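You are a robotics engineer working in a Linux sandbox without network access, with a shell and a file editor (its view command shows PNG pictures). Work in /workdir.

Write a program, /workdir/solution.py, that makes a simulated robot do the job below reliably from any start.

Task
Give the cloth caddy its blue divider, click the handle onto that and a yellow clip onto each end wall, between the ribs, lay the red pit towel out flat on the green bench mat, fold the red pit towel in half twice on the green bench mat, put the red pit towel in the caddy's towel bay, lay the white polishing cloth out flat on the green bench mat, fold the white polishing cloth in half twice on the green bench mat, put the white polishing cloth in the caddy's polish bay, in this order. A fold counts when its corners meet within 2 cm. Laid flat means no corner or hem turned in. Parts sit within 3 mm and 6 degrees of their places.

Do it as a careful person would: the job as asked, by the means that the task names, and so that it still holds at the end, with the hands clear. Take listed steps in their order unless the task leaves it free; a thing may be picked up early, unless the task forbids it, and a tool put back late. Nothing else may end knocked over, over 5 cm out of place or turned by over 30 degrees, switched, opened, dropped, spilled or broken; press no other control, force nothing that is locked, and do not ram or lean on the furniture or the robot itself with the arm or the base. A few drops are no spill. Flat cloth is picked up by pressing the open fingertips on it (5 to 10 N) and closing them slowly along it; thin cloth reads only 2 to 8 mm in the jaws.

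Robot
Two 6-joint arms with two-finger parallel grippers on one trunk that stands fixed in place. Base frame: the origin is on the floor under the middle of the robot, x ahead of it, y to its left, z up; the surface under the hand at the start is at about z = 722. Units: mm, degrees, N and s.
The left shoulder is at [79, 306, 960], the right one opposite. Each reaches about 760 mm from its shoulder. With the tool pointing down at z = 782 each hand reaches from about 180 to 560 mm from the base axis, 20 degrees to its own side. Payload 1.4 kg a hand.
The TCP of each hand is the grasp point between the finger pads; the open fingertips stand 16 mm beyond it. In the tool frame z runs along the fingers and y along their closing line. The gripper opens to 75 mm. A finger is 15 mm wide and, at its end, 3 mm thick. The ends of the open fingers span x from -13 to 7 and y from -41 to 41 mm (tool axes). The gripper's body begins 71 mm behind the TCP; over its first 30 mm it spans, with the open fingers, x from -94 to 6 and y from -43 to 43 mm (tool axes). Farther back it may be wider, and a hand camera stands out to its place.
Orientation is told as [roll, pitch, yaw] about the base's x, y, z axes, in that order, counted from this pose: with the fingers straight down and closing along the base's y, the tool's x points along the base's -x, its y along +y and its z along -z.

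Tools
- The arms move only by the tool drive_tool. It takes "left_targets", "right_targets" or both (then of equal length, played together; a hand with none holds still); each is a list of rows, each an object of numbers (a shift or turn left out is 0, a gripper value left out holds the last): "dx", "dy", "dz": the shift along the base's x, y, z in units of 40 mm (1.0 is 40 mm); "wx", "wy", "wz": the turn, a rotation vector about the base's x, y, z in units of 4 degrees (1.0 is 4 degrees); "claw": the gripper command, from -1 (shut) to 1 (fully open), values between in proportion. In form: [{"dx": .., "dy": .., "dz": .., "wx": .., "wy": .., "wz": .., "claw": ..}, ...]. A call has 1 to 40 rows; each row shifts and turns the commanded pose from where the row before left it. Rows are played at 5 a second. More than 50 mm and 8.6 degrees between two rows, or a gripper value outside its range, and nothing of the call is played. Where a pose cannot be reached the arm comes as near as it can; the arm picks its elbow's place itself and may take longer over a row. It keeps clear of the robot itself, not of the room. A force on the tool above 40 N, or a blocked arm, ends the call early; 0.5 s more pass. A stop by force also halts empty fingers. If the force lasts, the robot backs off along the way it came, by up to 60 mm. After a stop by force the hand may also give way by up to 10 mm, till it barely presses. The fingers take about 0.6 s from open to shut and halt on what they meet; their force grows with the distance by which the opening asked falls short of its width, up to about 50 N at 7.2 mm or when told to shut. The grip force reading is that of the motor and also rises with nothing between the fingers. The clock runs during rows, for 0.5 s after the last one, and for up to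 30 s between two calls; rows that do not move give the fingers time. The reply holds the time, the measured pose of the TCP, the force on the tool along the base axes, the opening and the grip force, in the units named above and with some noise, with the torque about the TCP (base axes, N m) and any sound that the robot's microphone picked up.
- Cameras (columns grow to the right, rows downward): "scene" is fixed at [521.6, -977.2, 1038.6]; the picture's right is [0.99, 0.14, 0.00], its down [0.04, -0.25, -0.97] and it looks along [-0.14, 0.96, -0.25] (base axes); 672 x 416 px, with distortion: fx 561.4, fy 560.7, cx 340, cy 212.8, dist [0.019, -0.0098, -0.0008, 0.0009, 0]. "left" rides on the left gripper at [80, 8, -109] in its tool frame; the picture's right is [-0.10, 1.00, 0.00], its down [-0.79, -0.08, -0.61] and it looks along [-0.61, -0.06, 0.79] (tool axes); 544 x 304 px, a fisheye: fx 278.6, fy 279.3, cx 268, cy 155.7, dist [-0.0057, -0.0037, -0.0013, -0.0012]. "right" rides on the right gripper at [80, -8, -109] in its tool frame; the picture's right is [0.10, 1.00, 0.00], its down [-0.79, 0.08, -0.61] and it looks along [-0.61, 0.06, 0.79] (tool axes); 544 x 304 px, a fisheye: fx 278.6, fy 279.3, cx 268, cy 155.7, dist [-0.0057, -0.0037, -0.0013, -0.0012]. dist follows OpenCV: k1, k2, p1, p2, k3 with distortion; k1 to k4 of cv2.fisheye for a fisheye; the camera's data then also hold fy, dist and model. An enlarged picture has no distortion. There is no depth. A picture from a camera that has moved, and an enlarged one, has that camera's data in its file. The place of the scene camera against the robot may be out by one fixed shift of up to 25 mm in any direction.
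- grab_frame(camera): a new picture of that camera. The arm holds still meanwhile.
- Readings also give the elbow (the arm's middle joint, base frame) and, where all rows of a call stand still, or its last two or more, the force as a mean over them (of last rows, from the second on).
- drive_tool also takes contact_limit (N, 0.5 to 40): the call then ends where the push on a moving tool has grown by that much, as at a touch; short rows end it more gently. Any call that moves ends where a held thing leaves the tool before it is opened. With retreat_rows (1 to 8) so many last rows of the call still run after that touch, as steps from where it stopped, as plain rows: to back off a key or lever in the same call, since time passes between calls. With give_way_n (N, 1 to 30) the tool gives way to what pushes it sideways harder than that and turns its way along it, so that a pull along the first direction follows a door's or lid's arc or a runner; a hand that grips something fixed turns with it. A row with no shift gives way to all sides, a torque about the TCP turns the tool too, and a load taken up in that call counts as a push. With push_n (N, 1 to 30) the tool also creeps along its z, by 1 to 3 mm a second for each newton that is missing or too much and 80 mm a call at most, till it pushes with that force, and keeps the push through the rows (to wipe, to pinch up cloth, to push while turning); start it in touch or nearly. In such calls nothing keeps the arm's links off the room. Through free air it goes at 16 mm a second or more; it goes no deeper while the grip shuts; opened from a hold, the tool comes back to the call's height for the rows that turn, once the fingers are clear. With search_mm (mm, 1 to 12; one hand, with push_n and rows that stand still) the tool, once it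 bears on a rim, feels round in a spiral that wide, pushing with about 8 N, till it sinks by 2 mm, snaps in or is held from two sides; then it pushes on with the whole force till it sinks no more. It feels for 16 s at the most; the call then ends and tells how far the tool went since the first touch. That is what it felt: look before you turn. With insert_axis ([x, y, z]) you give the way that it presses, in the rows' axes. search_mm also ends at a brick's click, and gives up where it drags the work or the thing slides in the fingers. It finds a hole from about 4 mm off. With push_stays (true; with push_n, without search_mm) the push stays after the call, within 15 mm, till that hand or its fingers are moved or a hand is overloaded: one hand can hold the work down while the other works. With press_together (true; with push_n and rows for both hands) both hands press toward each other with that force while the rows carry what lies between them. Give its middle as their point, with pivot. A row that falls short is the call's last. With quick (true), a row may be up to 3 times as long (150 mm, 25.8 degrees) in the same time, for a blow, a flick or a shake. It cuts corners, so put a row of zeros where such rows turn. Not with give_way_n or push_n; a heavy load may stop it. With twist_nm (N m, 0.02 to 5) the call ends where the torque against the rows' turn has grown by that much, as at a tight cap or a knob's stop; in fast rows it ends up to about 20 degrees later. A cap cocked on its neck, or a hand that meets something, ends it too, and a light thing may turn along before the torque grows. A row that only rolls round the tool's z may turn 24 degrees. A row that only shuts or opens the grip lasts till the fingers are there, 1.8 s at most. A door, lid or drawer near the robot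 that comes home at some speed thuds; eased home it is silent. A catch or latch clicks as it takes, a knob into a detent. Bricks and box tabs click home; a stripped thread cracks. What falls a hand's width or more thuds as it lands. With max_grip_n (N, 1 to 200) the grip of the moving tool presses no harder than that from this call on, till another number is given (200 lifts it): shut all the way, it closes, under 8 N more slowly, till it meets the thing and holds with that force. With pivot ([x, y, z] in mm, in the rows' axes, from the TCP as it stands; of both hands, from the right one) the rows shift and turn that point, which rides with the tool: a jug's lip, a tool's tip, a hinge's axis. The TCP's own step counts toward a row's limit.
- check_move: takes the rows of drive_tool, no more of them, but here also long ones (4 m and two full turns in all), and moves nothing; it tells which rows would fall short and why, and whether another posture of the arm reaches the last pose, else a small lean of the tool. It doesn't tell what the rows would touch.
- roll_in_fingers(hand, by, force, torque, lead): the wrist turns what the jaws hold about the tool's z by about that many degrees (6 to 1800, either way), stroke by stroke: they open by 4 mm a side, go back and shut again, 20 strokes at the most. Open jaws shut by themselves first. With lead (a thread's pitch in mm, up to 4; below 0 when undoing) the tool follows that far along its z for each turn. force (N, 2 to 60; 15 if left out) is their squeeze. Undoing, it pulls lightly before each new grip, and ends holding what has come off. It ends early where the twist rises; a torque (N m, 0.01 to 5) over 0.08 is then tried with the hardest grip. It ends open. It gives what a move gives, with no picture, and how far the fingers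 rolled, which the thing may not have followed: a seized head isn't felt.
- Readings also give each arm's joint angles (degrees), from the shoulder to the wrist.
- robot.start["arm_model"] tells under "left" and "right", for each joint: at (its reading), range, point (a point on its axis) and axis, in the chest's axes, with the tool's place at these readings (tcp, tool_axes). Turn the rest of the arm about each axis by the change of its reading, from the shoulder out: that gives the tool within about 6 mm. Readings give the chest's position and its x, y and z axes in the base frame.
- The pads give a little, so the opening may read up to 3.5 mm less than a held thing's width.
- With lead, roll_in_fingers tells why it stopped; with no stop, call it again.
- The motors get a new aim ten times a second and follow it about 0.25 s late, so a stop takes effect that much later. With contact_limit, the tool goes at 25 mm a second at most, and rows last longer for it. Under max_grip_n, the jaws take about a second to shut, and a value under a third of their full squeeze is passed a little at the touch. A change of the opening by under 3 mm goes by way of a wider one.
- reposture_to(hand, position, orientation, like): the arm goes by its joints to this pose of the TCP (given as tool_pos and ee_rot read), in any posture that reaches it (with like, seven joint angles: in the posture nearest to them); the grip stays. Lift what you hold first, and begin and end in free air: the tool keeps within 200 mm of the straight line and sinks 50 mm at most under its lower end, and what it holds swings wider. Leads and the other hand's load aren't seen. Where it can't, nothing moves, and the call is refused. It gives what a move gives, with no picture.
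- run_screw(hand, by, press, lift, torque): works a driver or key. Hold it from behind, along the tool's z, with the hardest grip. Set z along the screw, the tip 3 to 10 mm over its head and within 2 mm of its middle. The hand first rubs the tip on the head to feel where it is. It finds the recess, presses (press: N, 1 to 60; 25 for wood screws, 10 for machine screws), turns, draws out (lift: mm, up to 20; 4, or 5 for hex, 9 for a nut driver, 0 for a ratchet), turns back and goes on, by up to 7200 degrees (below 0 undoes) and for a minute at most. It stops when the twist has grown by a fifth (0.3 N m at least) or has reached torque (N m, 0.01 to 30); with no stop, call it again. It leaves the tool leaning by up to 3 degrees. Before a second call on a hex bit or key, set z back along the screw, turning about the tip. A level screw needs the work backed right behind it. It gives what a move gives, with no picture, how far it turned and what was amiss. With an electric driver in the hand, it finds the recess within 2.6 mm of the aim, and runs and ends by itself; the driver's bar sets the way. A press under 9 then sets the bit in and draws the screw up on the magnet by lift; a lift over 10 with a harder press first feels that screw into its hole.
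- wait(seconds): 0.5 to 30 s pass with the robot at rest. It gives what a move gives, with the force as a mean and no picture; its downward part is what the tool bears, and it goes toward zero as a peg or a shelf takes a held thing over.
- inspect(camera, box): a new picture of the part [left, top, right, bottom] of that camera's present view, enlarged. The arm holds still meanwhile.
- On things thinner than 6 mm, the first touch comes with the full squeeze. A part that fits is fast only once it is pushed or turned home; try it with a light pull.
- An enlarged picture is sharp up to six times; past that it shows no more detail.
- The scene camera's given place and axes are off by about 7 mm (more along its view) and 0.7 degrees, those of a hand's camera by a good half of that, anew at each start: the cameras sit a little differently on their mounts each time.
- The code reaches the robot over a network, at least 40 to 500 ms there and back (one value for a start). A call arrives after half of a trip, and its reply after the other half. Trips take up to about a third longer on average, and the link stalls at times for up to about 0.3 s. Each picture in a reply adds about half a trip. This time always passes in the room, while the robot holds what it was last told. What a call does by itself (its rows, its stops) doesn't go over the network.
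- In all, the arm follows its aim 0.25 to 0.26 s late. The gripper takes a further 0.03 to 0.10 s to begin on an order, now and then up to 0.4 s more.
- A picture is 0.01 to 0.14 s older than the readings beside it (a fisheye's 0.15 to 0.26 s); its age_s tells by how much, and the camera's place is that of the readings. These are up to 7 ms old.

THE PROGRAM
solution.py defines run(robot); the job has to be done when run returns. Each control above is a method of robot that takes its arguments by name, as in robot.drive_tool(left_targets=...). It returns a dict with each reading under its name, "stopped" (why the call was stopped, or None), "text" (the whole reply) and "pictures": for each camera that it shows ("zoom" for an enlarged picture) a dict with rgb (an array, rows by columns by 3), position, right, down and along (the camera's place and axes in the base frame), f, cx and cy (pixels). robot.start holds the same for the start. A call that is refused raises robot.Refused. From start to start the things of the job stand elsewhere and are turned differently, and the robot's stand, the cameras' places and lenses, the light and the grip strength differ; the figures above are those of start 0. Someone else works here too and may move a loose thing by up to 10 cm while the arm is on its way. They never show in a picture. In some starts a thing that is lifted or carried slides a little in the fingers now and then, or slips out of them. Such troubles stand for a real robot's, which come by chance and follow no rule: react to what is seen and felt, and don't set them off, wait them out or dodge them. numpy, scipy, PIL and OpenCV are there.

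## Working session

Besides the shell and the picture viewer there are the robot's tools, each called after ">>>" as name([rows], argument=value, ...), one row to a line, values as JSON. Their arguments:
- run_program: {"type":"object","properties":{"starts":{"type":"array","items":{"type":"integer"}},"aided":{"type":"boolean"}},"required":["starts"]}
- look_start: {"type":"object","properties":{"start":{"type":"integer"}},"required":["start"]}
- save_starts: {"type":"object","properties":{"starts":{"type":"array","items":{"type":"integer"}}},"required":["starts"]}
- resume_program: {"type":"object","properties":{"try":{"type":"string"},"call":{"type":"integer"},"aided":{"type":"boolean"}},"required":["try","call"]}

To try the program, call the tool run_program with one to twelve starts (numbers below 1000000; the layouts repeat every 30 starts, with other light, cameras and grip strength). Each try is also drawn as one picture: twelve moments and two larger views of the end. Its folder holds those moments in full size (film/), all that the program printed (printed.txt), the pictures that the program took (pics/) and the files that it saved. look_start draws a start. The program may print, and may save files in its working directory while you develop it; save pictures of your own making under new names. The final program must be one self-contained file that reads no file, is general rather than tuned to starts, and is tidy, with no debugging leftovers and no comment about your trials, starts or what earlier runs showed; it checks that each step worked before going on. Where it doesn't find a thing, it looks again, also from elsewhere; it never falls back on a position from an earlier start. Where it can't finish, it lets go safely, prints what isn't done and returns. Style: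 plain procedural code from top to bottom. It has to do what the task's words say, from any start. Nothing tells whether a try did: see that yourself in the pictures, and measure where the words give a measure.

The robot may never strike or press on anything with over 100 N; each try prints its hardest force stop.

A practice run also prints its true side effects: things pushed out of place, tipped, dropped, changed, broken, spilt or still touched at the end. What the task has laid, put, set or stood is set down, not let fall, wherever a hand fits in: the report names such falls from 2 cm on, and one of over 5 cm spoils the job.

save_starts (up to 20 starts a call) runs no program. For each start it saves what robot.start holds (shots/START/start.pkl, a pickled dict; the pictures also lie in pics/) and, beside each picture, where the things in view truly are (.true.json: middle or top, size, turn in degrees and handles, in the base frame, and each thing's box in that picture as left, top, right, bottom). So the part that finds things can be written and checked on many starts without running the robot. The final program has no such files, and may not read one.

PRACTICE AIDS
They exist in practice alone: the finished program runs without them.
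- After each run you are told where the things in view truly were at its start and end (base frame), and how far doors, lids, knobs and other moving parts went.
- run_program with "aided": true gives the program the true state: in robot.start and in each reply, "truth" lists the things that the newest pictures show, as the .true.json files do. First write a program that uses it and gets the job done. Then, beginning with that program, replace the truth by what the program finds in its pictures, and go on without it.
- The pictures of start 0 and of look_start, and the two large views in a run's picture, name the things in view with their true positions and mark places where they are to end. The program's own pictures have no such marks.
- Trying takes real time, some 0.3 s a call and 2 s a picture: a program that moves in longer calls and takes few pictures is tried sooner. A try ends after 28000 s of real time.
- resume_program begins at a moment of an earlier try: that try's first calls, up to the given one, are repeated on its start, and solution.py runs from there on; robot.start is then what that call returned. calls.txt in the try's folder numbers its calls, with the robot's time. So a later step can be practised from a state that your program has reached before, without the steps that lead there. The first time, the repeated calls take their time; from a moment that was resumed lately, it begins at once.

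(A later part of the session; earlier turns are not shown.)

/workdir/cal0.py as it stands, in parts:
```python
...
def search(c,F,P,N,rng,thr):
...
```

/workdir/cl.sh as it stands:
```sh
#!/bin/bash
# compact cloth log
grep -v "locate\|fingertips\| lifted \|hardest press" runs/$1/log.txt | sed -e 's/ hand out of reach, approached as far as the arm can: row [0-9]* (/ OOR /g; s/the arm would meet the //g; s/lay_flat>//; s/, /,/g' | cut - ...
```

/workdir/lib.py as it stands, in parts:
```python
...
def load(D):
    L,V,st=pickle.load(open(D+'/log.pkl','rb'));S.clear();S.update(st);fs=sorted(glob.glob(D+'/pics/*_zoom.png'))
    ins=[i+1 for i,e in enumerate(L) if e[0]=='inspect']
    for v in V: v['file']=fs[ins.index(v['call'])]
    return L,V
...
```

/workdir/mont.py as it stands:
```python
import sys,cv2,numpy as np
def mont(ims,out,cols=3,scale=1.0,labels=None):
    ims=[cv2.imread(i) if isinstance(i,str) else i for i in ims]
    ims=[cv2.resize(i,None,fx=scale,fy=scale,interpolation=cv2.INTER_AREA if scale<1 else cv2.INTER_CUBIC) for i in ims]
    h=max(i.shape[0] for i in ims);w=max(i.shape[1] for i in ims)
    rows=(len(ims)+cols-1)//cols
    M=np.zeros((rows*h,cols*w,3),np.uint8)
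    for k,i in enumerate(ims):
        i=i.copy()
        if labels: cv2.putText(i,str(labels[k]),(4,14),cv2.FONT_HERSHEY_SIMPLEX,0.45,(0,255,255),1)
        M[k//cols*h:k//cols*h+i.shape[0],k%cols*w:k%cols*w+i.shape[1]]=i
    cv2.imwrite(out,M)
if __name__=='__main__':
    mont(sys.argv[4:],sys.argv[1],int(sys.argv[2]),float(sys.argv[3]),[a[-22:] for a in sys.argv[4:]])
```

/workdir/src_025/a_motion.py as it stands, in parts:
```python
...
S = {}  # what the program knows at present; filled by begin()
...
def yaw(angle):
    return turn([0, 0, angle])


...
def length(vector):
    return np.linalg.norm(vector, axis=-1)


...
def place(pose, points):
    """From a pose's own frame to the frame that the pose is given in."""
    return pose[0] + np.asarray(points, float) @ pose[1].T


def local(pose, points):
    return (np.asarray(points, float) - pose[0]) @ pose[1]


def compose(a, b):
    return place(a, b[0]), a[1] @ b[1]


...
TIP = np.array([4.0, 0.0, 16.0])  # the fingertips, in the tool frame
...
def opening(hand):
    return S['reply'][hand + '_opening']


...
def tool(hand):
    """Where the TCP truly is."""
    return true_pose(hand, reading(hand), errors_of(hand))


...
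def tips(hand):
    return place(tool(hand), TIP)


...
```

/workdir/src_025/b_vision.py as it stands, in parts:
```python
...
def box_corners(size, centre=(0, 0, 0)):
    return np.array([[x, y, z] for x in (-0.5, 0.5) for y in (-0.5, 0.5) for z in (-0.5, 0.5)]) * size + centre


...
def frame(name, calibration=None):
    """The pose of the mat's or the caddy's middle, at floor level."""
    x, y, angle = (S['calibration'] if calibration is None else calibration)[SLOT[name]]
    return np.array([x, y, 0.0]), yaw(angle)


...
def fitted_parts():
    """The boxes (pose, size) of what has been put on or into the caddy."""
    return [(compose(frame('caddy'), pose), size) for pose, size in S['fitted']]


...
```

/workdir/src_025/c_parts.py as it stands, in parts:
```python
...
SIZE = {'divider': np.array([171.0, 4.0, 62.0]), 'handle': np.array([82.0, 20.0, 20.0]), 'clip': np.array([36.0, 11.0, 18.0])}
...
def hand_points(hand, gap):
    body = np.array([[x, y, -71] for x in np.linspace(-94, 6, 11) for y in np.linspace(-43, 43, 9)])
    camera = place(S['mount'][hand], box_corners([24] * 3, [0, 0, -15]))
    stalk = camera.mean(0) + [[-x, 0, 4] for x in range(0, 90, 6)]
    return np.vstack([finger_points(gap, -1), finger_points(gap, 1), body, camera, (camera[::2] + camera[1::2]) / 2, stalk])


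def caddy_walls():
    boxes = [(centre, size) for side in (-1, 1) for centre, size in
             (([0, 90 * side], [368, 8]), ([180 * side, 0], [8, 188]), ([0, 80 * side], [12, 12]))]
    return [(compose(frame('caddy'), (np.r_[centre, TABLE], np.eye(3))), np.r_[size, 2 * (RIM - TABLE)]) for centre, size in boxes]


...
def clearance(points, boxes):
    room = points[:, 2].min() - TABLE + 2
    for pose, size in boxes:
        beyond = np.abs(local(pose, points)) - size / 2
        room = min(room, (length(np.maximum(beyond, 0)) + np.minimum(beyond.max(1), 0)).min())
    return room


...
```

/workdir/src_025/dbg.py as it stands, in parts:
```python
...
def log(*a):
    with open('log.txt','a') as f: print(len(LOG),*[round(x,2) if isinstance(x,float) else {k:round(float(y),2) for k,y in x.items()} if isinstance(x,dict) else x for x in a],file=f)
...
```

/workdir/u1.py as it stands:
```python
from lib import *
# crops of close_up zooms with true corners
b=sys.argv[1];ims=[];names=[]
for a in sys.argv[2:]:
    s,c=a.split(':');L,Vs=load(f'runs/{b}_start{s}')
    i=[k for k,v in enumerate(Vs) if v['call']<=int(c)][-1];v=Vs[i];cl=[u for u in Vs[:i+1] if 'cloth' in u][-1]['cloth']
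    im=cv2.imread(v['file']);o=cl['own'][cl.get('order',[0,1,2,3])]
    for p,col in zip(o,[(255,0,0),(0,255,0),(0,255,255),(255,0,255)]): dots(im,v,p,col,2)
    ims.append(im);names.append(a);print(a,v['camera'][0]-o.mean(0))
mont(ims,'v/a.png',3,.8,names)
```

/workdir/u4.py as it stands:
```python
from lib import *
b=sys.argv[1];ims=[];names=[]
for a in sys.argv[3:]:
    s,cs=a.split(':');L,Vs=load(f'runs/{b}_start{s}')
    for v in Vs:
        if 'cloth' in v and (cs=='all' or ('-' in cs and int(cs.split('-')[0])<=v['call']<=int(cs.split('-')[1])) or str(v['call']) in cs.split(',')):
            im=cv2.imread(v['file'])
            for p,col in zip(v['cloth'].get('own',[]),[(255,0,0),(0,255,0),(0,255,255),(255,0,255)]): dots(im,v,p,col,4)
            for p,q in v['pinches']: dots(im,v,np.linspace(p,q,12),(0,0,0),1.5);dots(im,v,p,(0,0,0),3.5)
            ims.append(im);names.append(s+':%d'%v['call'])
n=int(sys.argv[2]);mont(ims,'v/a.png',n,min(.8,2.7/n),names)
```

```bash
cd /workdir && grep -n -A14 "^def finger_points" src/b_vision.py; grep -n -A4 "^def fitted_parts" src/b_vision.py; cat > u10.py <<'E'
from lib import *
for a in sys.argv[2:]:
    s,cs=a.split(':');L,Vs=load(f'runs/{sys.argv[1]}_start{s}');lo,hi=map(int,cs.split('-'));print('---',a)
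    for i in range(lo,hi+1):
        e=L[i]
        if 'left_tool_pos' not in e[2]: continue
        S['reply']=e[2];S['command']=e[3];S['calibration']=e[7];h='left';T=tool(h);C=frame('caddy');G=e[6][h]
        P=place(T,hand_points(h,opening(h)));cl=np.array([clearance(p[None]+0,fitted_parts()) if p[2]>745 else 99 for p in P]);cw=np.array([clearance(p[None],caddy_walls()) if p[2]>745 else 99 for p in P])
        H=place(compose(C,(np.array([0,0,788.]),yaw(90))),box_corners(SIZE['handle']));Hl=local(T,H);k=np.argmin(length(Hl-[-40,0,-70]))
        print(i,e[4].split('>')[-2][:9],'tip',local(C,tips(h)).round(),'goal',local(C,place(G,TIP)).round(),'z',(T[1][:,2]).round(1),'x',T[1][:,0].round(1),'o%d'%opening(h),'fit %d'%cl.min(),'wall %d'%cw.min(),local(T,P[cw.argmin()]).round(),'handle in tool',Hl[k].round(),'F',np.round(e[2]['left_wrist_force']))
E
python3 u10.py 025 269:287-291 269:369-370 269:521-523 205:226-227 205:266-270 205:282-284 181:72-73 181:169-170 227:235-237 198:470-472 230:37-38 230:180-180| sed 's/\.0\b//g; s/  */ /g'
```

```text
8:def finger_points(gap, side, margin=0.0):
9-    """Points on one finger, in the tool frame."""
10-    points = []
11-    for z in np.r_[16 + margin, 12:-36:-4, -45, -57, -66]:
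12-        thickness = np.interp(-z, [-16, 13, 57], [3, 6, 24])
13-        for x in np.linspace(7 + margin, -6 - margin - (16 - z), 6):
14-            points += [[x, side * (gap / 2 + y), z] for y in (-margin, thickness / 2, thickness + margin)]
15-    return np.array(points)
16-
17-
18-def box_corners(size, centre=(0, 0, 0)):
19-    return np.array([[x, y, z] for x in (-0.5, 0.5) for y in (-0.5, 0.5) for z in (-0.5, 0.5)]) * size + centre
20-
21-
22-def project(view, points):
213:def fitted_parts():
214-    """The boxes (pose, size) of what has been put on or into the caddy."""
215-    return [(compose(frame('caddy'), pose), size) for pose, size in S['fitted']]
216-
217-
--- 269:287-291
287 approach tip [ 59 -151 731] goal [ 64 -142 734] z [ 0.6 -0.5 -0.7] x [-0.5 0.4 -0.7] o0 fit 25 wall 11 [ 7 24 -57] handle in tool [ 25 55 -109] F [ 4 -4 -0]
288 draw_alon tip [ 66 -157 729] goal [ 64 -142 723] z [ 0.5 -0.6 -0.6] x [-0.5 0.4 -0.8] o0 fit 12 wall 4 [ 7 24 -57] handle in tool [ 27 31 -125] F [ 6 -5 3]
289 draw_alon tip [ 91 -154 729] goal [ 97 -142 729] z [ 0.5 -0.6 -0.6] x [-0.5 0.4 -0.8] o0 fit 0 wall 4 [ 7 24 -57] handle in tool [ 37 13 -135] F [-10 4 5]
290 draw_alon tip [ 91 -155 729] goal [ 107 -144 729] z [ 0.5 -0.6 -0.6] x [-0.5 0.4 -0.8] o0 fit 0 wall 1 [ 7 24 -57] handle in tool [ 30 13 -137] F [-1 -2 6]
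291 draw_alon tip [ 119 -152 732] goal [ 115 -146 730] z [ 0.4 -0.7 -0.6] x [-0.4 0.4 -0.8] o0 fit 13 wall 2 [ 7 24 -57] handle in tool [ 35 -30 -148] F [-9 2 5]
--- 269:369-370
369 draw_alon tip [-169 -182 732] goal [-180 -173 731] z [-0 -0.4 -0.9] x [ 0.1 0.9 -0.4] o0 fit 25 wall 25 [-10 2 8] handle in tool [ 126 144 -103] F [ 7 -4 4]
370 draw_alon tip [-200 -178 725] goal [-214 -172 731] z [-0.1 -0.4 -0.9] x [ 0.1 0.9 -0.4] o0 fit 25 wall 25 [ 0 5 -4] handle in tool [ 125 171 -110] F [-1 2 -0]
--- 269:521-523
521 stretch tip [ -83 -161 1003] goal [ -79 -146 1004] z [ 0.1 -0.7 -0.7] x [-0.1 0.7 -0.7] o2 fit 237 wall 243 [ 7 4 16] handle in tool [226 91 80] F [ 6 -8 3]
522 carried tip [ 23 -166 746] goal [ 22 -165 744] z [ 0 -0.7 -0.7] x [ 0.1 0.7 -0.7] o2 fit 6 wall 25 [ 4 -4 16] handle in tool [ 56 -11 -109] F [-9 5 2]
523 drop_clot tip [ 41 -163 786] goal [ 50 -165 808] z [ 0.1 -0.8 -0.6] x [ 0.1 0.6 -0.7] o44 fit 28 wall 52 [ 7 -34 -28] handle in tool [ 70 -31 -87] F [-1 1 -3]
--- 205:226-227
226 draw_alon tip [ 64 -134 727] goal [ 64 -142 732] z [ 0.7 -0.3 -0.7] x [-0.6 0.4 -0.7] o0 fit 25 wall 6 [ 7 19 -45] handle in tool [ 21 64 -94] F [-12 7 10]
227 draw_alon tip [ 93 -144 728] goal [ 109 -158 732] z [ 0.7 -0.3 -0.6] x [-0.5 0.4 -0.8] o0 fit 18 wall 7 [ 7 24 -57] handle in tool [ 31 51 -122] F [2 0 1]
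--- 205:266-270
266 draw_alon tip [-195 344 931] goal [-190 338 930] z [-0 0 -1] x [-1 -0.1 0] o43 fit 210 wall 210 [ -6 -25 16] handle in tool [-140 -326 144] F [ 1 0 -2]
267 draw_alon tip [-195 343 931] goal [-190 338 930] z [-0 0 -1] x [-1 -0.1 0] o43 fit 210 wall 210 [ -6 -25 16] handle in tool [-140 -326 144] F [ 1 0 -2]
268 draw_alon tip [-195 343 931] goal [-190 338 930] z [-0 0 -1] x [-1 -0.1 0] o43 fit 210 wall 210 [ -6 -25 16] handle in tool [-140 -326 144] F [ 0 1 -2]
269 draw_alon tip [-195 344 931] goal [-190 338 930] z [-0 0 -1] x [-1 -0.1 0] o43 fit 210 wall 210 [ -6 -25 16] handle in tool [-140 -326 145] F [ 1 -0 -2]
270 draw_alon tip [-195 344 931] goal [-190 338 930] z [-0 0 -1] x [-1 -0.1 0] o43 fit 210 wall 210 [ -6 -25 16] handle in tool [-140 -326 145] F [ 0 -0 -2]
--- 205:282-284
282 draw_alon tip [ 34 -164 730] goal [ 44 -165 729] z [ 0.4 -0.7 -0.6] x [-0.3 0.5 -0.8] o0 fit 15 wall 10 [ 7 24 -57] handle in tool [ 25 43 -118] F [-8 4 4]
283 draw_alon tip [ 75 -158 729] goal [ 79 -164 729] z [ 0.4 -0.7 -0.6] x [-0.4 0.5 -0.8] o0 fit -1 wall 3 [ 7 24 -57] handle in tool [ 28 10 -132] F [-3 -0 5]
284 draw_alon tip [ 56 -155 756] goal [ 75 -158 779] z [ 0.2 -0.7 -0.6] x [-0.3 0.6 -0.8] o0 fit -9 wall 25 [ 7 14 -32] handle in tool [ 50 -4 -106] F [ 5 -5 -4]
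--- 181:72-73
72 draw_alon tip [ 66 -154 732] goal [ 67 -153 723] z [ 0.8 0 -0.6] x [-0.6 0 -0.8] o0 fit 25 wall 25 [-6 4 8] handle in tool [-13 115 -66] F [-6 7 9]
73 draw_alon tip [ 111 -136 732] goal [ 116 -139 732] z [ 0.8 0 -0.6] x [-0.6 0 -0.8] o0 fit 25 wall 19 [ 6 43 -71] handle in tool [ 16 98 -102] F [ 1 -1 -0]
--- 181:169-170
169 carried tip [ -72 -178 746] goal [ -76 -178 744] z [ 0.5 -0.6 -0.6] x [-0.4 0.5 -0.8] o2 fit 25 wall -2 [ 106 -1 -123] handle in tool [ 6 133 -72] F [ 2 -1 2]
170 drop_clot tip [-101 -184 814] goal [-104 -178 808] z [ 0.5 -0.6 -0.6] x [-0.4 0.5 -0.8] o44 fit 90 wall 56 [ 91 -2 -104] handle in tool [ 60 158 -15] F [-0 0 -1]
--- 227:235-237
235 draw_alon tip [-156 -141 727] goal [-156 -146 723] z [-0 0 -1] x [0.1 1 0] o0 fit 26 wall 26 [-26 5 -4] handle in tool [117 136 -55] F [-2 3 9]
236 draw_alon tip [-162 -109 729] goal [-167 -101 727] z [ 0.2 0.1 -1] x [0 1 0.1] o0 fit 25 wall 14 [ 7 -0 0] handle in tool [ 80 159 -21] F [ 3 -8 3]
237 draw_alon tip [-175 -66 726] goal [-171 -88 727] z [ 0.2 0.2 -1] x [-0 1 0.2] o0 fit 25 wall -3 [ -9 0 -12] handle in tool [ 35 176 -16] F [ 2 -5 4]
--- 198:470-472
470 approach tip [ 39 -132 733] goal [ 45 -129 734] z [-0 -0 -1] x [ 0.6 0.8 -0] o43 fit 25 wall 17 [ 7 -31 -20] handle in tool [ 60 -76 -49] F [1 0 3]
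471 pinch_up tip [ 73 -160 749] goal [ 67 -140 724] z [ 0.1 -0.1 -1] x [ 0.6 0.8 -0] o2 fit 28 wall 28 [ 7 -4 16] handle in tool [ 57 -119 -42] F [-5 7 2]
472 pinch_up tip [ 48 -135 723] goal [ 73 -158 765] z [-0 0 -1] x [0.6 0.8 0] o2 fit 26 wall 26 [-30 7 -8] handle in tool [ 54 -92 -53] F [ 4 -4 -0]
--- 230:37-38
37 approach tip [ -87 -275 741] goal [ -85 -269 734] z [-0.3 -0.7 -0.6] x [ 0.2 0.6 -0.8] o42 fit 25 wall 16 [ 89 -2 -138] handle in tool [ 108 -6 -214] F [-7 7 3]
38 pinch_up tip [ -74 -278 742] goal [ -63 -272 724] z [-0.3 -0.8 -0.6] x [ 0.2 0.5 -0.8] o5 fit 25 wall 21 [ 89 -2 -138] handle in tool [ 93 -31 -217] F [-2 2 3]
--- 230:180-180
180 approach tip [ -74 -248 731] goal [ -63 -260 734] z [ 0.5 -0.6 -0.7] x [-0.5 0.4 -0.8] o43 fit 25 wall 17 [ 87 22 -138] handle in tool [ 15 189 -108] F [-0 0 1]
```

```bash
cd /workdir && python3 u1.py 025 187:135 187:145 187:229 187:236 191:115 191:122 209:124 209:265 209:273 209:424 227:332 198:534 && grep -n "STACK fold" runs/025_start269/log.txt | cut -c1-100
```

```text
187:135 [ 10.8  44.0 249.9]
187:145 [  2.5  51.2 252.1]
187:229 [  5.1  36.1 247.2]
187:236 [ -5.4  48.5 244.9]
191:115 [  0.7  45.6 253.9]
191:122 [ -5.9  61.8 253.3]
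209:124 [  5.2  45.6 250.4]
209:265 [ -2.1  48.3 243.3]
209:273 [  0.4  59.0 247.1]
209:424 [ -5.3  43.5 243.6]
227:332 [ -0.6  42.8 240.1]
198:534 [  3.9  40.7 246.6]
364:341 STACK fold gap 20 (5,1)(9,-1)(-10,-6) z [ 4  9 16 24] 0.26
450:415 STACK fold gap 19 (3,-8)(1,-8)(-16,-8) z [ 3 11 20 25] 0.27
548:504 STACK fold gap 23 (3,-6)(-9,-6)(-19,-13) z [ 1  2 23 31] 0.27
630:582 STACK fold gap 18 (1,-5)(-5,-8)(-17,-4) z [ 1  9 22 27] 0.26
```

View /workdir/v/a.png

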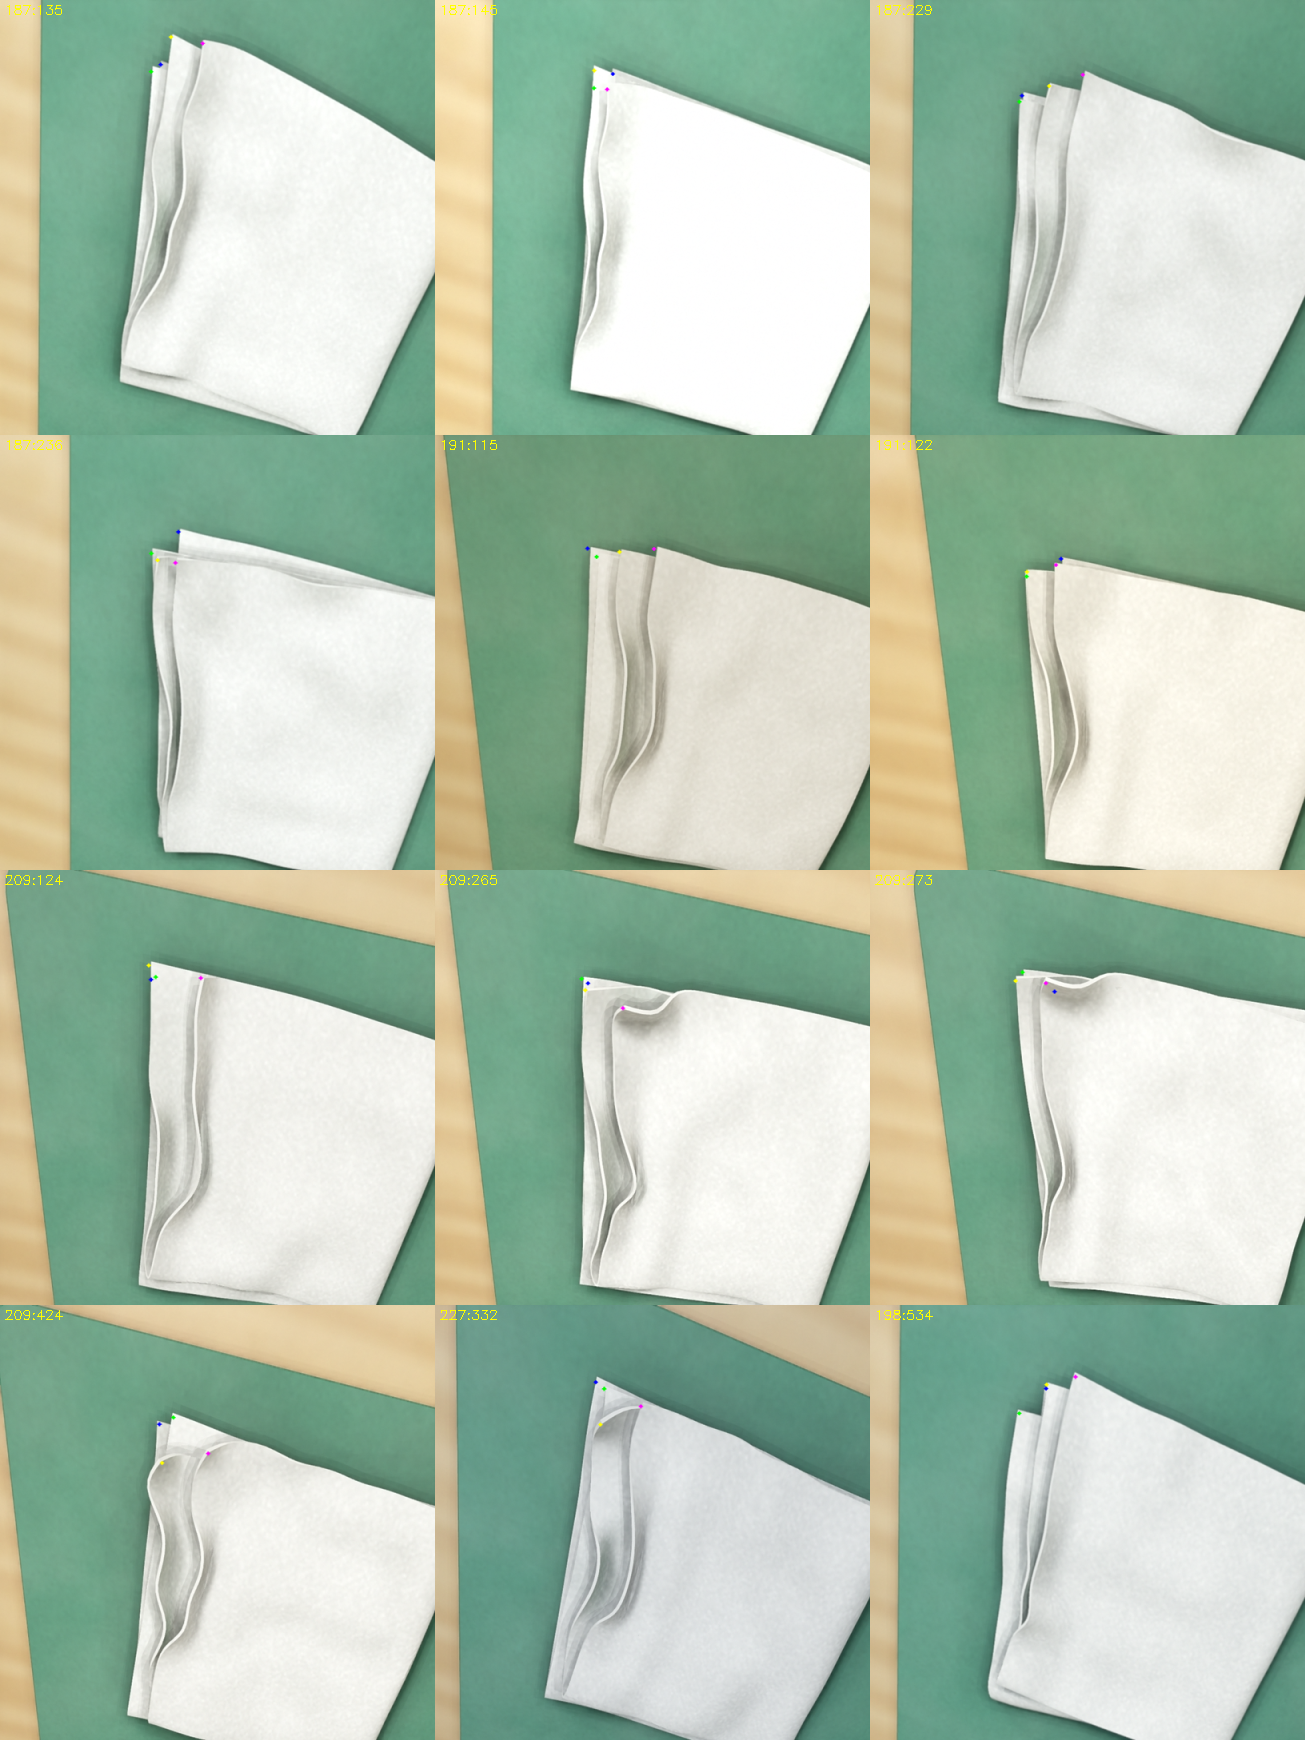

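```bash
cd /workdir && python3 - <<'E'
from lib import *
for s in (269,187,232,230):
  L,Vs=load(f'runs/025_start{s}')
  print(s,[v['call'] for v in Vs if 'close_up>look_closer' in v['who']])
E
sed -n 549,553p runs/025_start269/log.txt | cut -c1-150;  sed -n 631,636p runs/025_start269/log.txt | cut -c1-150; grep -n -E "carry|press|released|pushed|lower|peck|dipped" runs/025_start269/log.txt | tail -22 | cut -c1-150; python3 u10.py 025 269:194-196 269:209-210 269:236-237 205:158-159 | sed 's/\.0\b//g; s/  */ /g'
```

```text
269 [344, 418, 509, 587]
187 [135, 142, 143, 144, 145, 229, 236, 416]
232 [115]
230 [139, 293, 490, 498]
508 locate {'mat': 0.99} [ 0.2 -0.1  0.0 -0.1 -0.0  0.0]
508 SHAPE 0.26 True stray 3.49 [132.5 129.9 128.1 129.9]
508   true open 0.27 top 749.0 own [[-141, -104, 21], [-140, -113, 2], [-146, -110, 1], [-136, -100, 25]] d [9, 6, 14, 6, 7, 13]
511 shut right open 2.2 tilt 0 dir -94 off [ 9.0 -2.9  7.1] Fz 7.3 55.1
512 lifted [2.5] [[-142, -102, 20], [-140, -113, 2], [-146, -110, 1], [-136, -75, 7]]
586 locate {'mat': 0.99} [ 0.3 -0.1 -0.0 -0.0 -0.0  0.0]
586 SHAPE 0.25 True stray 5.35 [132.4 130.2 125.2 121.6]
586   true open 0.26 top 751.0 own [[-140, -110, 10], [-143, -110, 12], [-140, -111, 14], [-144, -110, 1]] d [3, 3, 4, 4, 1, 1]
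589 shut right open 3.3 tilt 0 dir -179 off [13.6 -1.6  8.3] Fz 7.8 26.2
590 lifted [3.7] [[-136, -113, 9], [-111, -117, 22], [-102, -109, 29], [-144, -110, 2]]
595 locate {'mat': 1.0} [ 0.0 -0.1  0.1  0.0  0.0  0.0]
153:151 TEXT mount>made_fast>press_home>send ['heard: snap']
154:151 press [ 0.5 -1.5  1.2] [-1.0, 0.1, 12.7]
155:152 pressed clip felt 0 true [-0.5  0.0  0.0] 0.0 0
162:157 carry left clip cost 5.95 w 36.0 tilt 32.0 [0.0 1.9 3.1] [ 394.7 -100.7  733.0]
163:157 carry left clip cost 14.74 w 36.0 tilt 54.0 [ 0.0 12.1 -1.6] [688.2  46.8 761.0]
194:188 dipped clip felt [-0.1 -1.6 13.0] true [-0.9 -1.7 14.0] -1.0 2
195:189 peck clip felt [ 1.7 -1.8  9.9  0.1  1.7] true [ 0.1 -1.7 12.0] -1.0 3
196:190 lower 8 [ 0.2 -0.8  6.9] [-7.9, 3.0, 10.5]
197:190 pushed clip felt [ 1.1 -1.9  6.9] true [ 0.1 -1.7 11.0] 0.0 1
198:191 released clip felt 0 true [-0.9  0.3  7.0] -2.0 22
203:197 TEXT mount>made_fast>press_home>send ['stopped in row 7 (left hand): the arm was blocked (hand on something outside); the commanded pose is no
204:197 press [8.8 0.1 4.8] [-1.0, 0.6, 1.8]
205:198 pressed clip felt 0 true [-0.5  0.0  7.0] -2.0 22
214:211 TEXT mount>made_fast>press_home>send ['stopped in row 4 (left hand): the arm was blocked (hand on something outside); the commanded pose is no
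215:211 press [ 6.8  9.9 -5.5] [-0.3, 0.3, 0.8]
216:212 pressed clip felt 0 true [-0.5  0.0  7.0] -2.0 22
225:224 TEXT mount>made_fast>press_home>send ['stopped in row 4 (left hand): the arm was blocked (hand on something outside); the commanded pose is no
226:224 press [ 6.6 14.9 -9.6] [-0.7, 1.8, 2.6]
227:225 pressed clip felt 0 true [-0.5 -1.0  7.0] -2.0 22
236:238 TEXT mount>made_fast>press_home>send ['stopped in row 9 (left hand): the force on the tool passed its limit at 40 N (the readings are from aft
237:238 press [  4.2  27.7 -11.9] [0.6, 0.0, 1.1]
238:239 pressed clip felt 0 true [-0.5 -3.0  7.0] -2.0 24
--- 269:194-196
194 line_up tip [182 -1 784] goal [182 -2 785] z [ 0.7 -0.3 -0.6] x [-0.6 0.2 -0.8] o0 fit 21 wall 15 [ 7 3 16] handle in tool [ 100 -25 -131] F [-2 1 2]
195 press_hom tip [183 -1 782] goal [179 -1 772] z [ 0.7 -0.3 -0.6] x [-0.6 0.2 -0.8] o0 fit 22 wall 13 [ 7 3 16] handle in tool [ 98 -25 -134] F [-3 1 3]
196 press_hom tip [189 -1 778] goal [176 1 762] z [ 0.8 -0.3 -0.6] x [-0.5 0.2 -0.8] o0 fit 23 wall 9 [ 7 -3 16] handle in tool [ 94 -27 -143] F [-1 1 2]
--- 269:209-210
209 press_hom tip [181 -0 782] goal [180 -1 783] z [ 0.7 -0.3 -0.6] x [-0.6 0.2 -0.8] o0 fit 21 wall 13 [ 7 -3 16] handle in tool [ 99 -24 -131] F [-1 1 2]
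210 press_hom tip [187 13 774] goal [180 -1 783] z [ 0.8 -0.2 -0.6] x [-0.6 0.2 -0.8] o0 fit 23 wall 5 [ 7 -3 16] handle in tool [ 92 -32 -139] F [-0 0 1]
--- 269:236-237
236 press_hom tip [178 -1 782] goal [180 -2 784] z [ 0.7 -0.3 -0.6] x [-0.6 0.2 -0.8] o0 fit 19 wall 13 [ 7 -2 16] handle in tool [ 100 -22 -127] F [-0 -0 3]
237 press_hom tip [185 31 766] goal [179 -2 779] z [ 0.7 -0.2 -0.6] x [-0.6 0.3 -0.8] o0 fit 20 wall -2 [ 7 -3 16] handle in tool [ 88 -41 -135] F [1 0 1]
--- 205:158-159
158 press_hom tip [180 -2 774] goal [178 -0 769] z [ 0.7 -0.4 -0.7] x [-0.6 0.3 -0.8] o0 fit 2 wall 6 [ 7 3 16] handle in tool [ 98 -43 -128] F [-2 1 2]
159 press_hom tip [184 -5 774] goal [178 -0 769] z [ 0.7 -0.4 -0.6] x [-0.6 0.3 -0.8] o0 fit 1 wall 5 [ 7 3 16] handle in tool [ 97 -43 -133] F [ 1 -0 0]
```

```bash
cd /workdir && python3 - <<'E'
import glob,re
for f in sorted(glob.glob('runs/0[12][0-9]_start*/log.txt')):
    if int(f[5:8])<17: continue
    t=open(f).read()
    for blk in re.split(r'===== ',t):
        if not blk.startswith('clip'): continue
        tilt=re.findall(r'tilt (\S+) \[',blk);p=re.findall(r'pushed clip felt (\[.*?\]) true (\[.*?\])',blk);r=re.findall(r'(released|pressed) clip felt 0 true \[(.*?)\] \S+ (\S+)',blk)
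        if r and (float(r[0][1].split()[2])>1.5): print(f[5:17],blk[5:7],tilt[-1:],*[' '.join(x.split()) for x in (p[-1] if p else [])],[(x[1].split()[2][:-2],x[2]) for x in r],blk.count('blocked'))
E
python3 u1.py 025 269:509 269:587 187:416 232:115 230:293 230:490
```

```text
025_start269 1  ['54.0'] [ 1.1 -1.9 6.9] [ 0.1 -1.7 11.0] [('7', '22'), ('7', '22'), ('7', '22'), ('7', '22'), ('7', '24')] 3
269:509 [ -3.3  51.0 241.2]
269:587 [ -4.1  57.1 245.4]
187:416 [ -4.1  44.5 253.0]
232:115 [  0.5  27.8 240.1]
230:293 [  9.6  22.8 242.8]
230:490 [  0.9  33.4 234.6]
```

View /workdir/v/a.png

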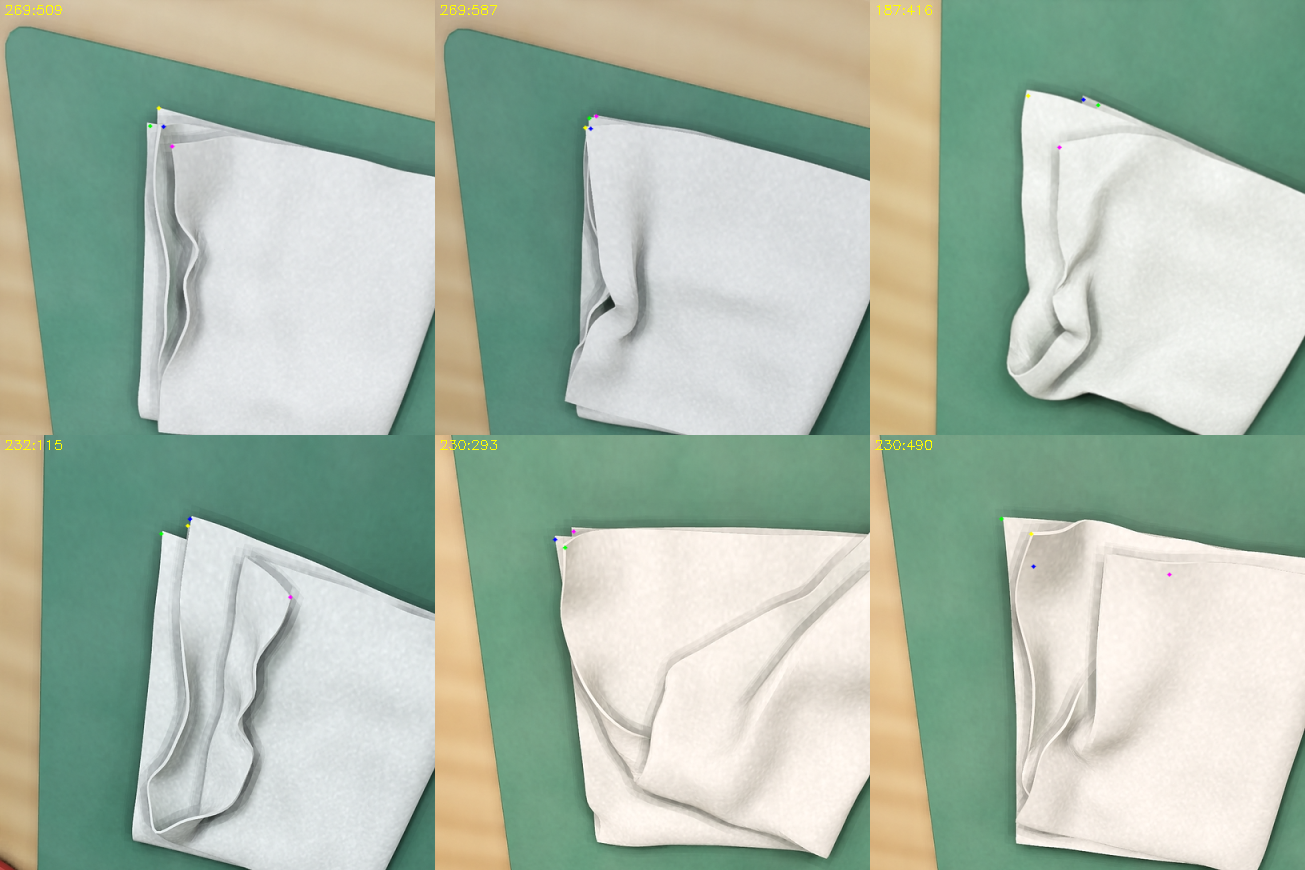

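```bash
cd /workdir && awk -F' ' '$1>=263 && $1<=272' runs/025_start205/log.txt | grep -v locate | cut -c1-170; grep -A1 "^259 SHAPE" runs/025_start213/log.txt | cut -c1-200; ./cl.sh 025_start205 130 | grep -E "roll out|tidy|spread|SHAPE" | awk '$1>160 && $1<420' | cut -c1-90 | paste - - | head -40; python3 u4.py 025 5 205:200-410
```

```text
265 SHAPE 0.74 True stray 22.19 [144.3 249.1 270.1 238.8]
265   true open 0.73 top 753.0 own [[-20, 167, 5], [105, 156, 26], [88, -95, 11], [-153, -20, 6]] d [125, 251, 252, 229, 283, 312]
265 --- op 11 573.1
265 roll out [42.7  4.7]
265 wipe [('r', [88, 135], [22.0, 60.0], 22)]
267   rest 0 [65.7  0.0  5.2]
268   rest 1 [10.9  2.1  4.2]
269   rest 2 [9.4 1.7 2.2]
270   rest 3 [-3.8  0.4  2.7]
259 SHAPE 1.0 True stray 4.58 [255.1 259.0 254.0 257.3]
259   true open 1.0 top 735.0 own [[150, 127, 1], [140, -129, 2], [-114, -121, 1], [-100, 131, 11]] d [256, 254, 252, 250, 362, 353]
165 SHAPE 0.51 True stray 14.9 [184.2 143.3 217.4 209.6]	172 SHAPE 0.75 True stray 9.78 [278.9 254.5 144.4 261.0]
179 SHAPE 0.44 True stray inf [182.0 270.0 182.0 270.0]	184 spread 189.55 56.95 away False 119
188 SHAPE 0.49 True stray inf [224.9 257.1 224.9 257.1]	192 spread 195.73 35.96 away True 104
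196 SHAPE 0.76 True stray 22.91 [220.1 197.4 250.5 243.4]	196 roll out [52.0 43.0]
203 SHAPE 0.82 True stray 10.49 [239.0 208.6 237.3 250.0]	206 spread 209.14 46.85 away True 157
210 SHAPE 0.78 True stray 21.2 [189.6 256.7 226.8 229.5]	210 roll out [39.2 67.2]
217 SHAPE 0.82 True stray 14.9 [201.4 256.2 241.1 228.4]	217 tidy [20.1 26.2  8.0 44.2] 3 80.0 46.24
224 SHAPE 0.64 True stray 15.7 [163.7 252.3 175.4 245.5]	228 TEXT put_away>lay_and_fold>tidy>pull_out>draw_along>send ['stopped in row 5 (left hand
231 SHAPE 0.86 True stray 7.67 [205.6 254.1 259.2 249.8]	231 tidy [14.2  5.6  6.5 47.4] 3 80.0 49.53
238 SHAPE 0.63 True stray 17.8 [138.8 248.2 190.9 257.4]	249 SHAPE 0.65 True stray 15.94 [164.0 238.7 187.8 251.3]
254 spread 234.94 50.46 away True 87	258 SHAPE 0.75 True stray 18.74 [146.9 242.4 269.8 255.4]
258 roll out [24.0  4.5]	265 SHAPE 0.74 True stray 22.19 [144.3 249.1 270.1 238.8]
265 roll out [42.7  4.7]	273 SHAPE 0.73 True stray 25.52 [149.6 248.5 265.6 232.3]
276 spread 211.33 45.78 away True 165	280 SHAPE 0.81 True stray 15.19 [213.4 258.6 214.1 239.3]
280 roll out [48.0 51.3]	287 SHAPE 0.87 True stray 21.38 [220.0 253.7 240.5 254.2]
287 roll out [55.3 53.2]	296 SHAPE 0.85 True stray 21.64 [245.0 262.9 266.5 189.5]
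299 spread 226.79 45.72 away True 80	303 SHAPE 0.97 True stray 9.11 [256.9 257.1 259.7 243.0]
303 tidy [ 8.7 12.5  5.9  6.8] 3 30.0 8.54	311 SHAPE 0.91 True stray 11.9 [241.7 255.5 245.5 248.9]
319 SHAPE 0.97 True stray 6.61 [244.7 257.4 259.8 253.5]	319 tidy [ 6.4 12.3  5.9 18.1] 1 38.55 57.38
326 SHAPE 0.96 True stray 6.85 [247.1 256.1 257.7 254.1]	333 SHAPE 0.99 True stray 5.53 [260.4 253.2 257.2 254.8]
351 SHAPE 0.5 True stray 8.92 [125.6 263.7 128.1 256.7]	358 SHAPE 0.48 True stray 11.75 [119.7 265.5 130.0 255.5]
370 SHAPE 0.26 True stray 4.46 [124.5 141.1 135.7 126.3]	377 SHAPE 0.26 True stray 4.02 [126.5 145.9 129.4 125.8]
386 SHAPE 0.49 True stray inf [294.1 169.1 294.1 169.1]	397 spread 247.33 52.25 away True 92
401 SHAPE 0.99 True stray 4.85 [255.2 256.3 260.1 253.3]	401 tidy [ 5.9 10.5  1.9  6.2] 3 30.0 7.96
408 SHAPE 0.9 True stray 8.75 [237.7 256.5 234.2 256.2]	414 SHAPE 0.98 True stray 5.16 [251.2 254.7 261.9 257.1]
414 tidy [ 6.9 13.2  2.9  7.2] 1 40.43 73.94	
```

View /workdir/v/a.png

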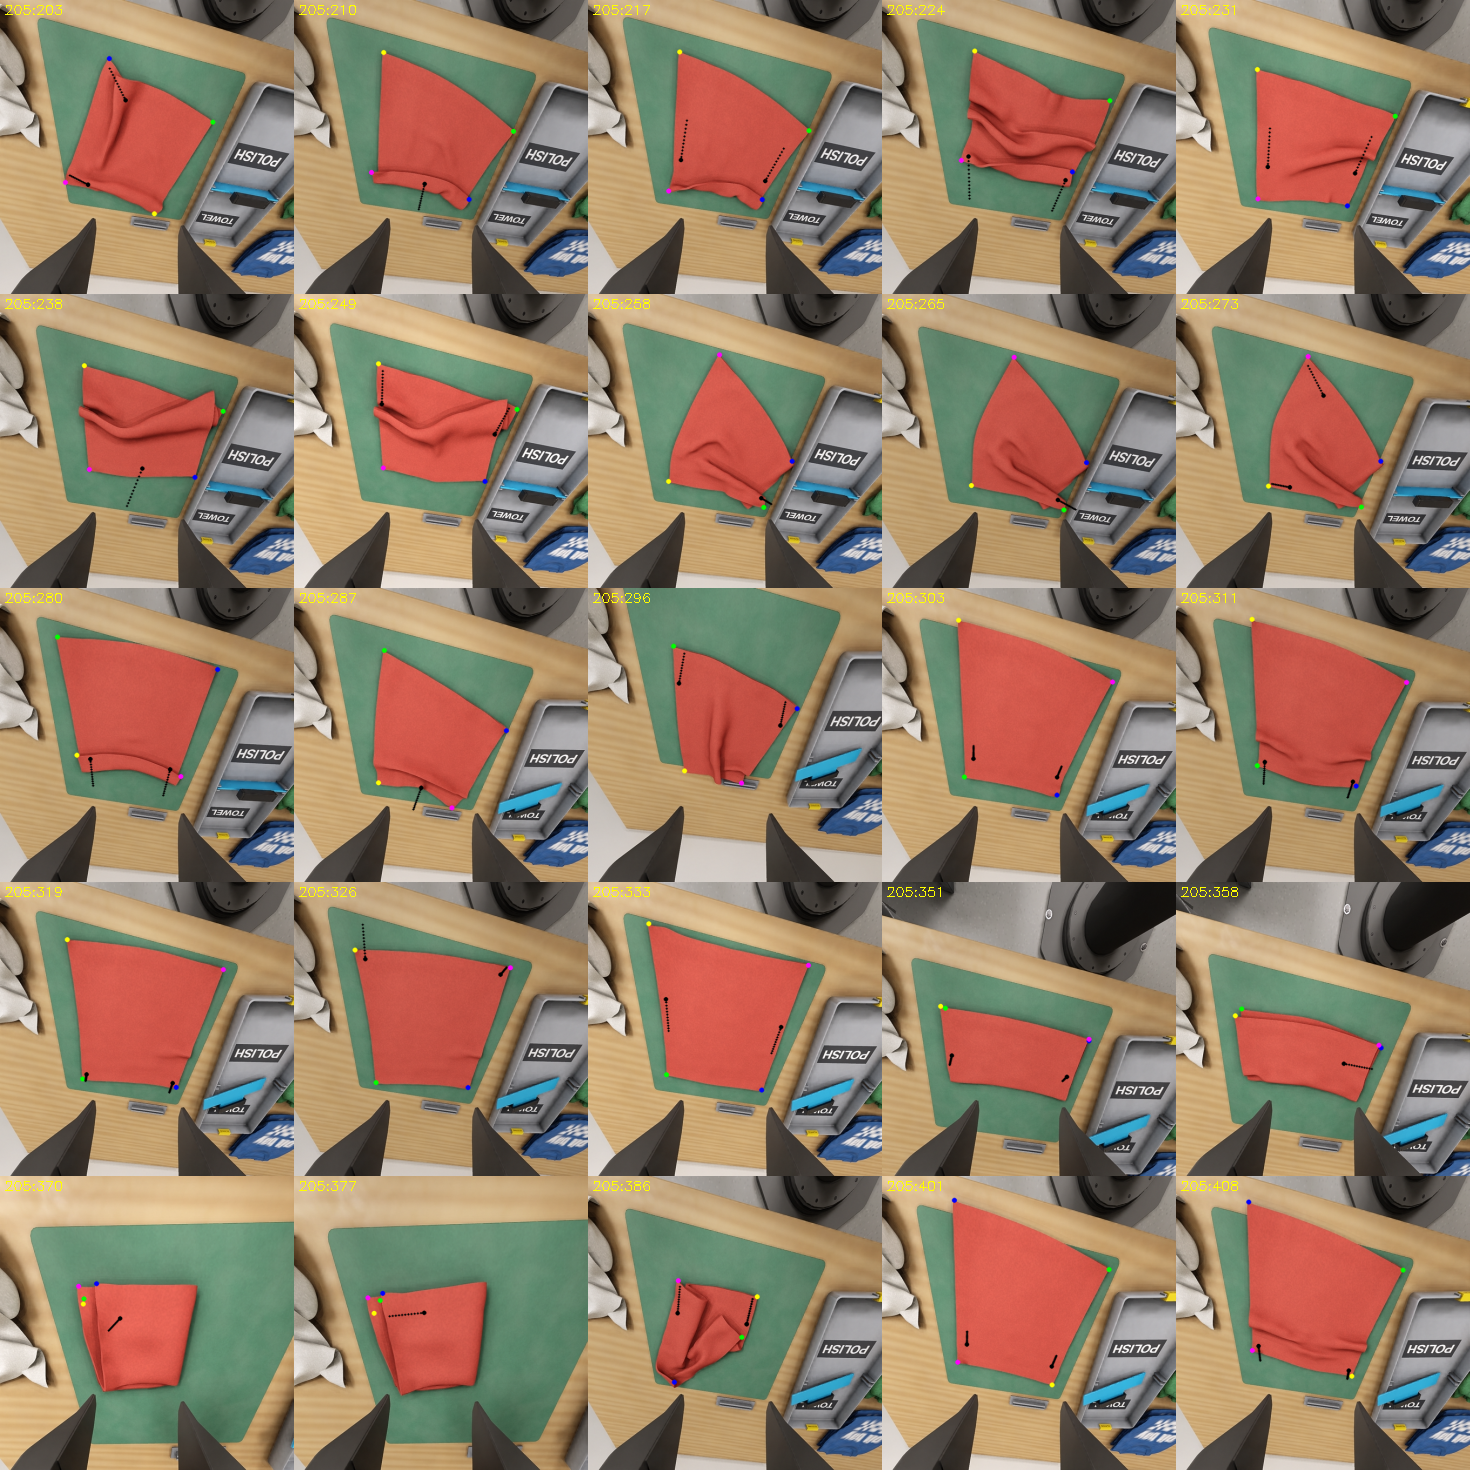

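```bash
cd /workdir && awk -F' ' '$1>=238 && $1<=248' runs/025_start205/log.txt | grep -v locate | cut -c1-120; python3 - <<'E'
import glob,re
for f in sorted(glob.glob('runs/02[2-5]_start*/log.txt')):
    t=open(f).read().split('\n');out=[]
    for i,l in enumerate(t):
        m=re.search(r'spread (\S+) \S+ away (\w+)',l)
        if m and 205<float(m[1])<266:
            n=[x for x in t[i:i+12] if 'SHAPE' in x]
            tp=[x for x in t[i:i+3] if 'placed' in x]
            if n and tp:
                o=float(re.search(r'\], (\S+?)\)',tp[0])[1])
                out.append(('r' if o>4 else 'w')+('A' if m[2]=='True' else 'T')+'%d'%(100*float(n[0].split()[2])))
    print(f[5:17],' '.join(out))
E
```

```text
238 SHAPE 0.63 True stray 17.8 [138.8 248.2 190.9 257.4]
238   true open 0.64 top 762.0 own [[18, 158, 9], [-114, 158, 3], [-128, -96, 3], [50, -96, 3]] d [132, 254, 178, 256, 2
238 wipe [('r', [25, 29], [118.0, -23.0], 30)]
240   rest 0 [122.3  -0.0   3.8]
241   rest 1 [119.6   0.8   4.1]
242   rest 2 [119.5   0.8   4.2]
243   rest 3 [119.0   0.5   5.0]
244   rest 4 [89.9 -0.3  8.7]
245   rest 5 [32.5  2.2  9.5]
246   rest 6 [0.9 1.1 7.2]
022_start210 
022_start211 
022_start212 
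022_start213 
022_start216 
022_start217 
022_start225 
022_start227 
022_start232 
022_start234 
022_start235 
022_start239 
023_start243 
023_start244 
023_start246 
023_start247 
023_start251 
023_start253 
023_start255 
023_start257 
023_start262 
023_start264 
023_start265 
023_start269 
024_start243 
024_start246 
024_start247 
024_start251 
024_start257 
024_start269 
024_start270 
024_start278 
024_start280 
024_start292 
025_start150 rT98 rA56 rA99 wA91 wT88
025_start181 rT66 wT56 wA82 wT87 wA75 wA78 wA79 wA77 wA77 wA77 wA75 wA75 wA76 wA76 wA75 wA74 wA72 wA72 wA71
025_start187 wT53 wA89 wT84 wA56 wT86 wT86 wA59
025_start191 wA68 wT87 wT92 wT70 wA81 wT79 wA86 wT82 wA86
025_start198 wT99 rA66 wT96 wT87 wA60 wT90
025_start205 rA78 rA75 wA81 rA97 wA99 rT39 rA41 rT97
025_start209 wT61 wA91 rA75 wT85 wT38 wA60 wT90
025_start213 wA56 wA61 rT52 rT84 wA92 wA94 wA93
025_start227 wA91 wT33 wT89 wA93 wA91 wA35 rA35 wT62 wT55 wT49 wT30
025_start230 wA87 wT35 wT84 rT85 wT87 wT88
025_start232 wT83 wA75 wT76 wT76 wA86 wT67 wT63 wT62 wA71 wT87
025_start269 wT86 rT80 wA66 wT87 wT86 wT49 wT49 rT42 wT41 wT45
```

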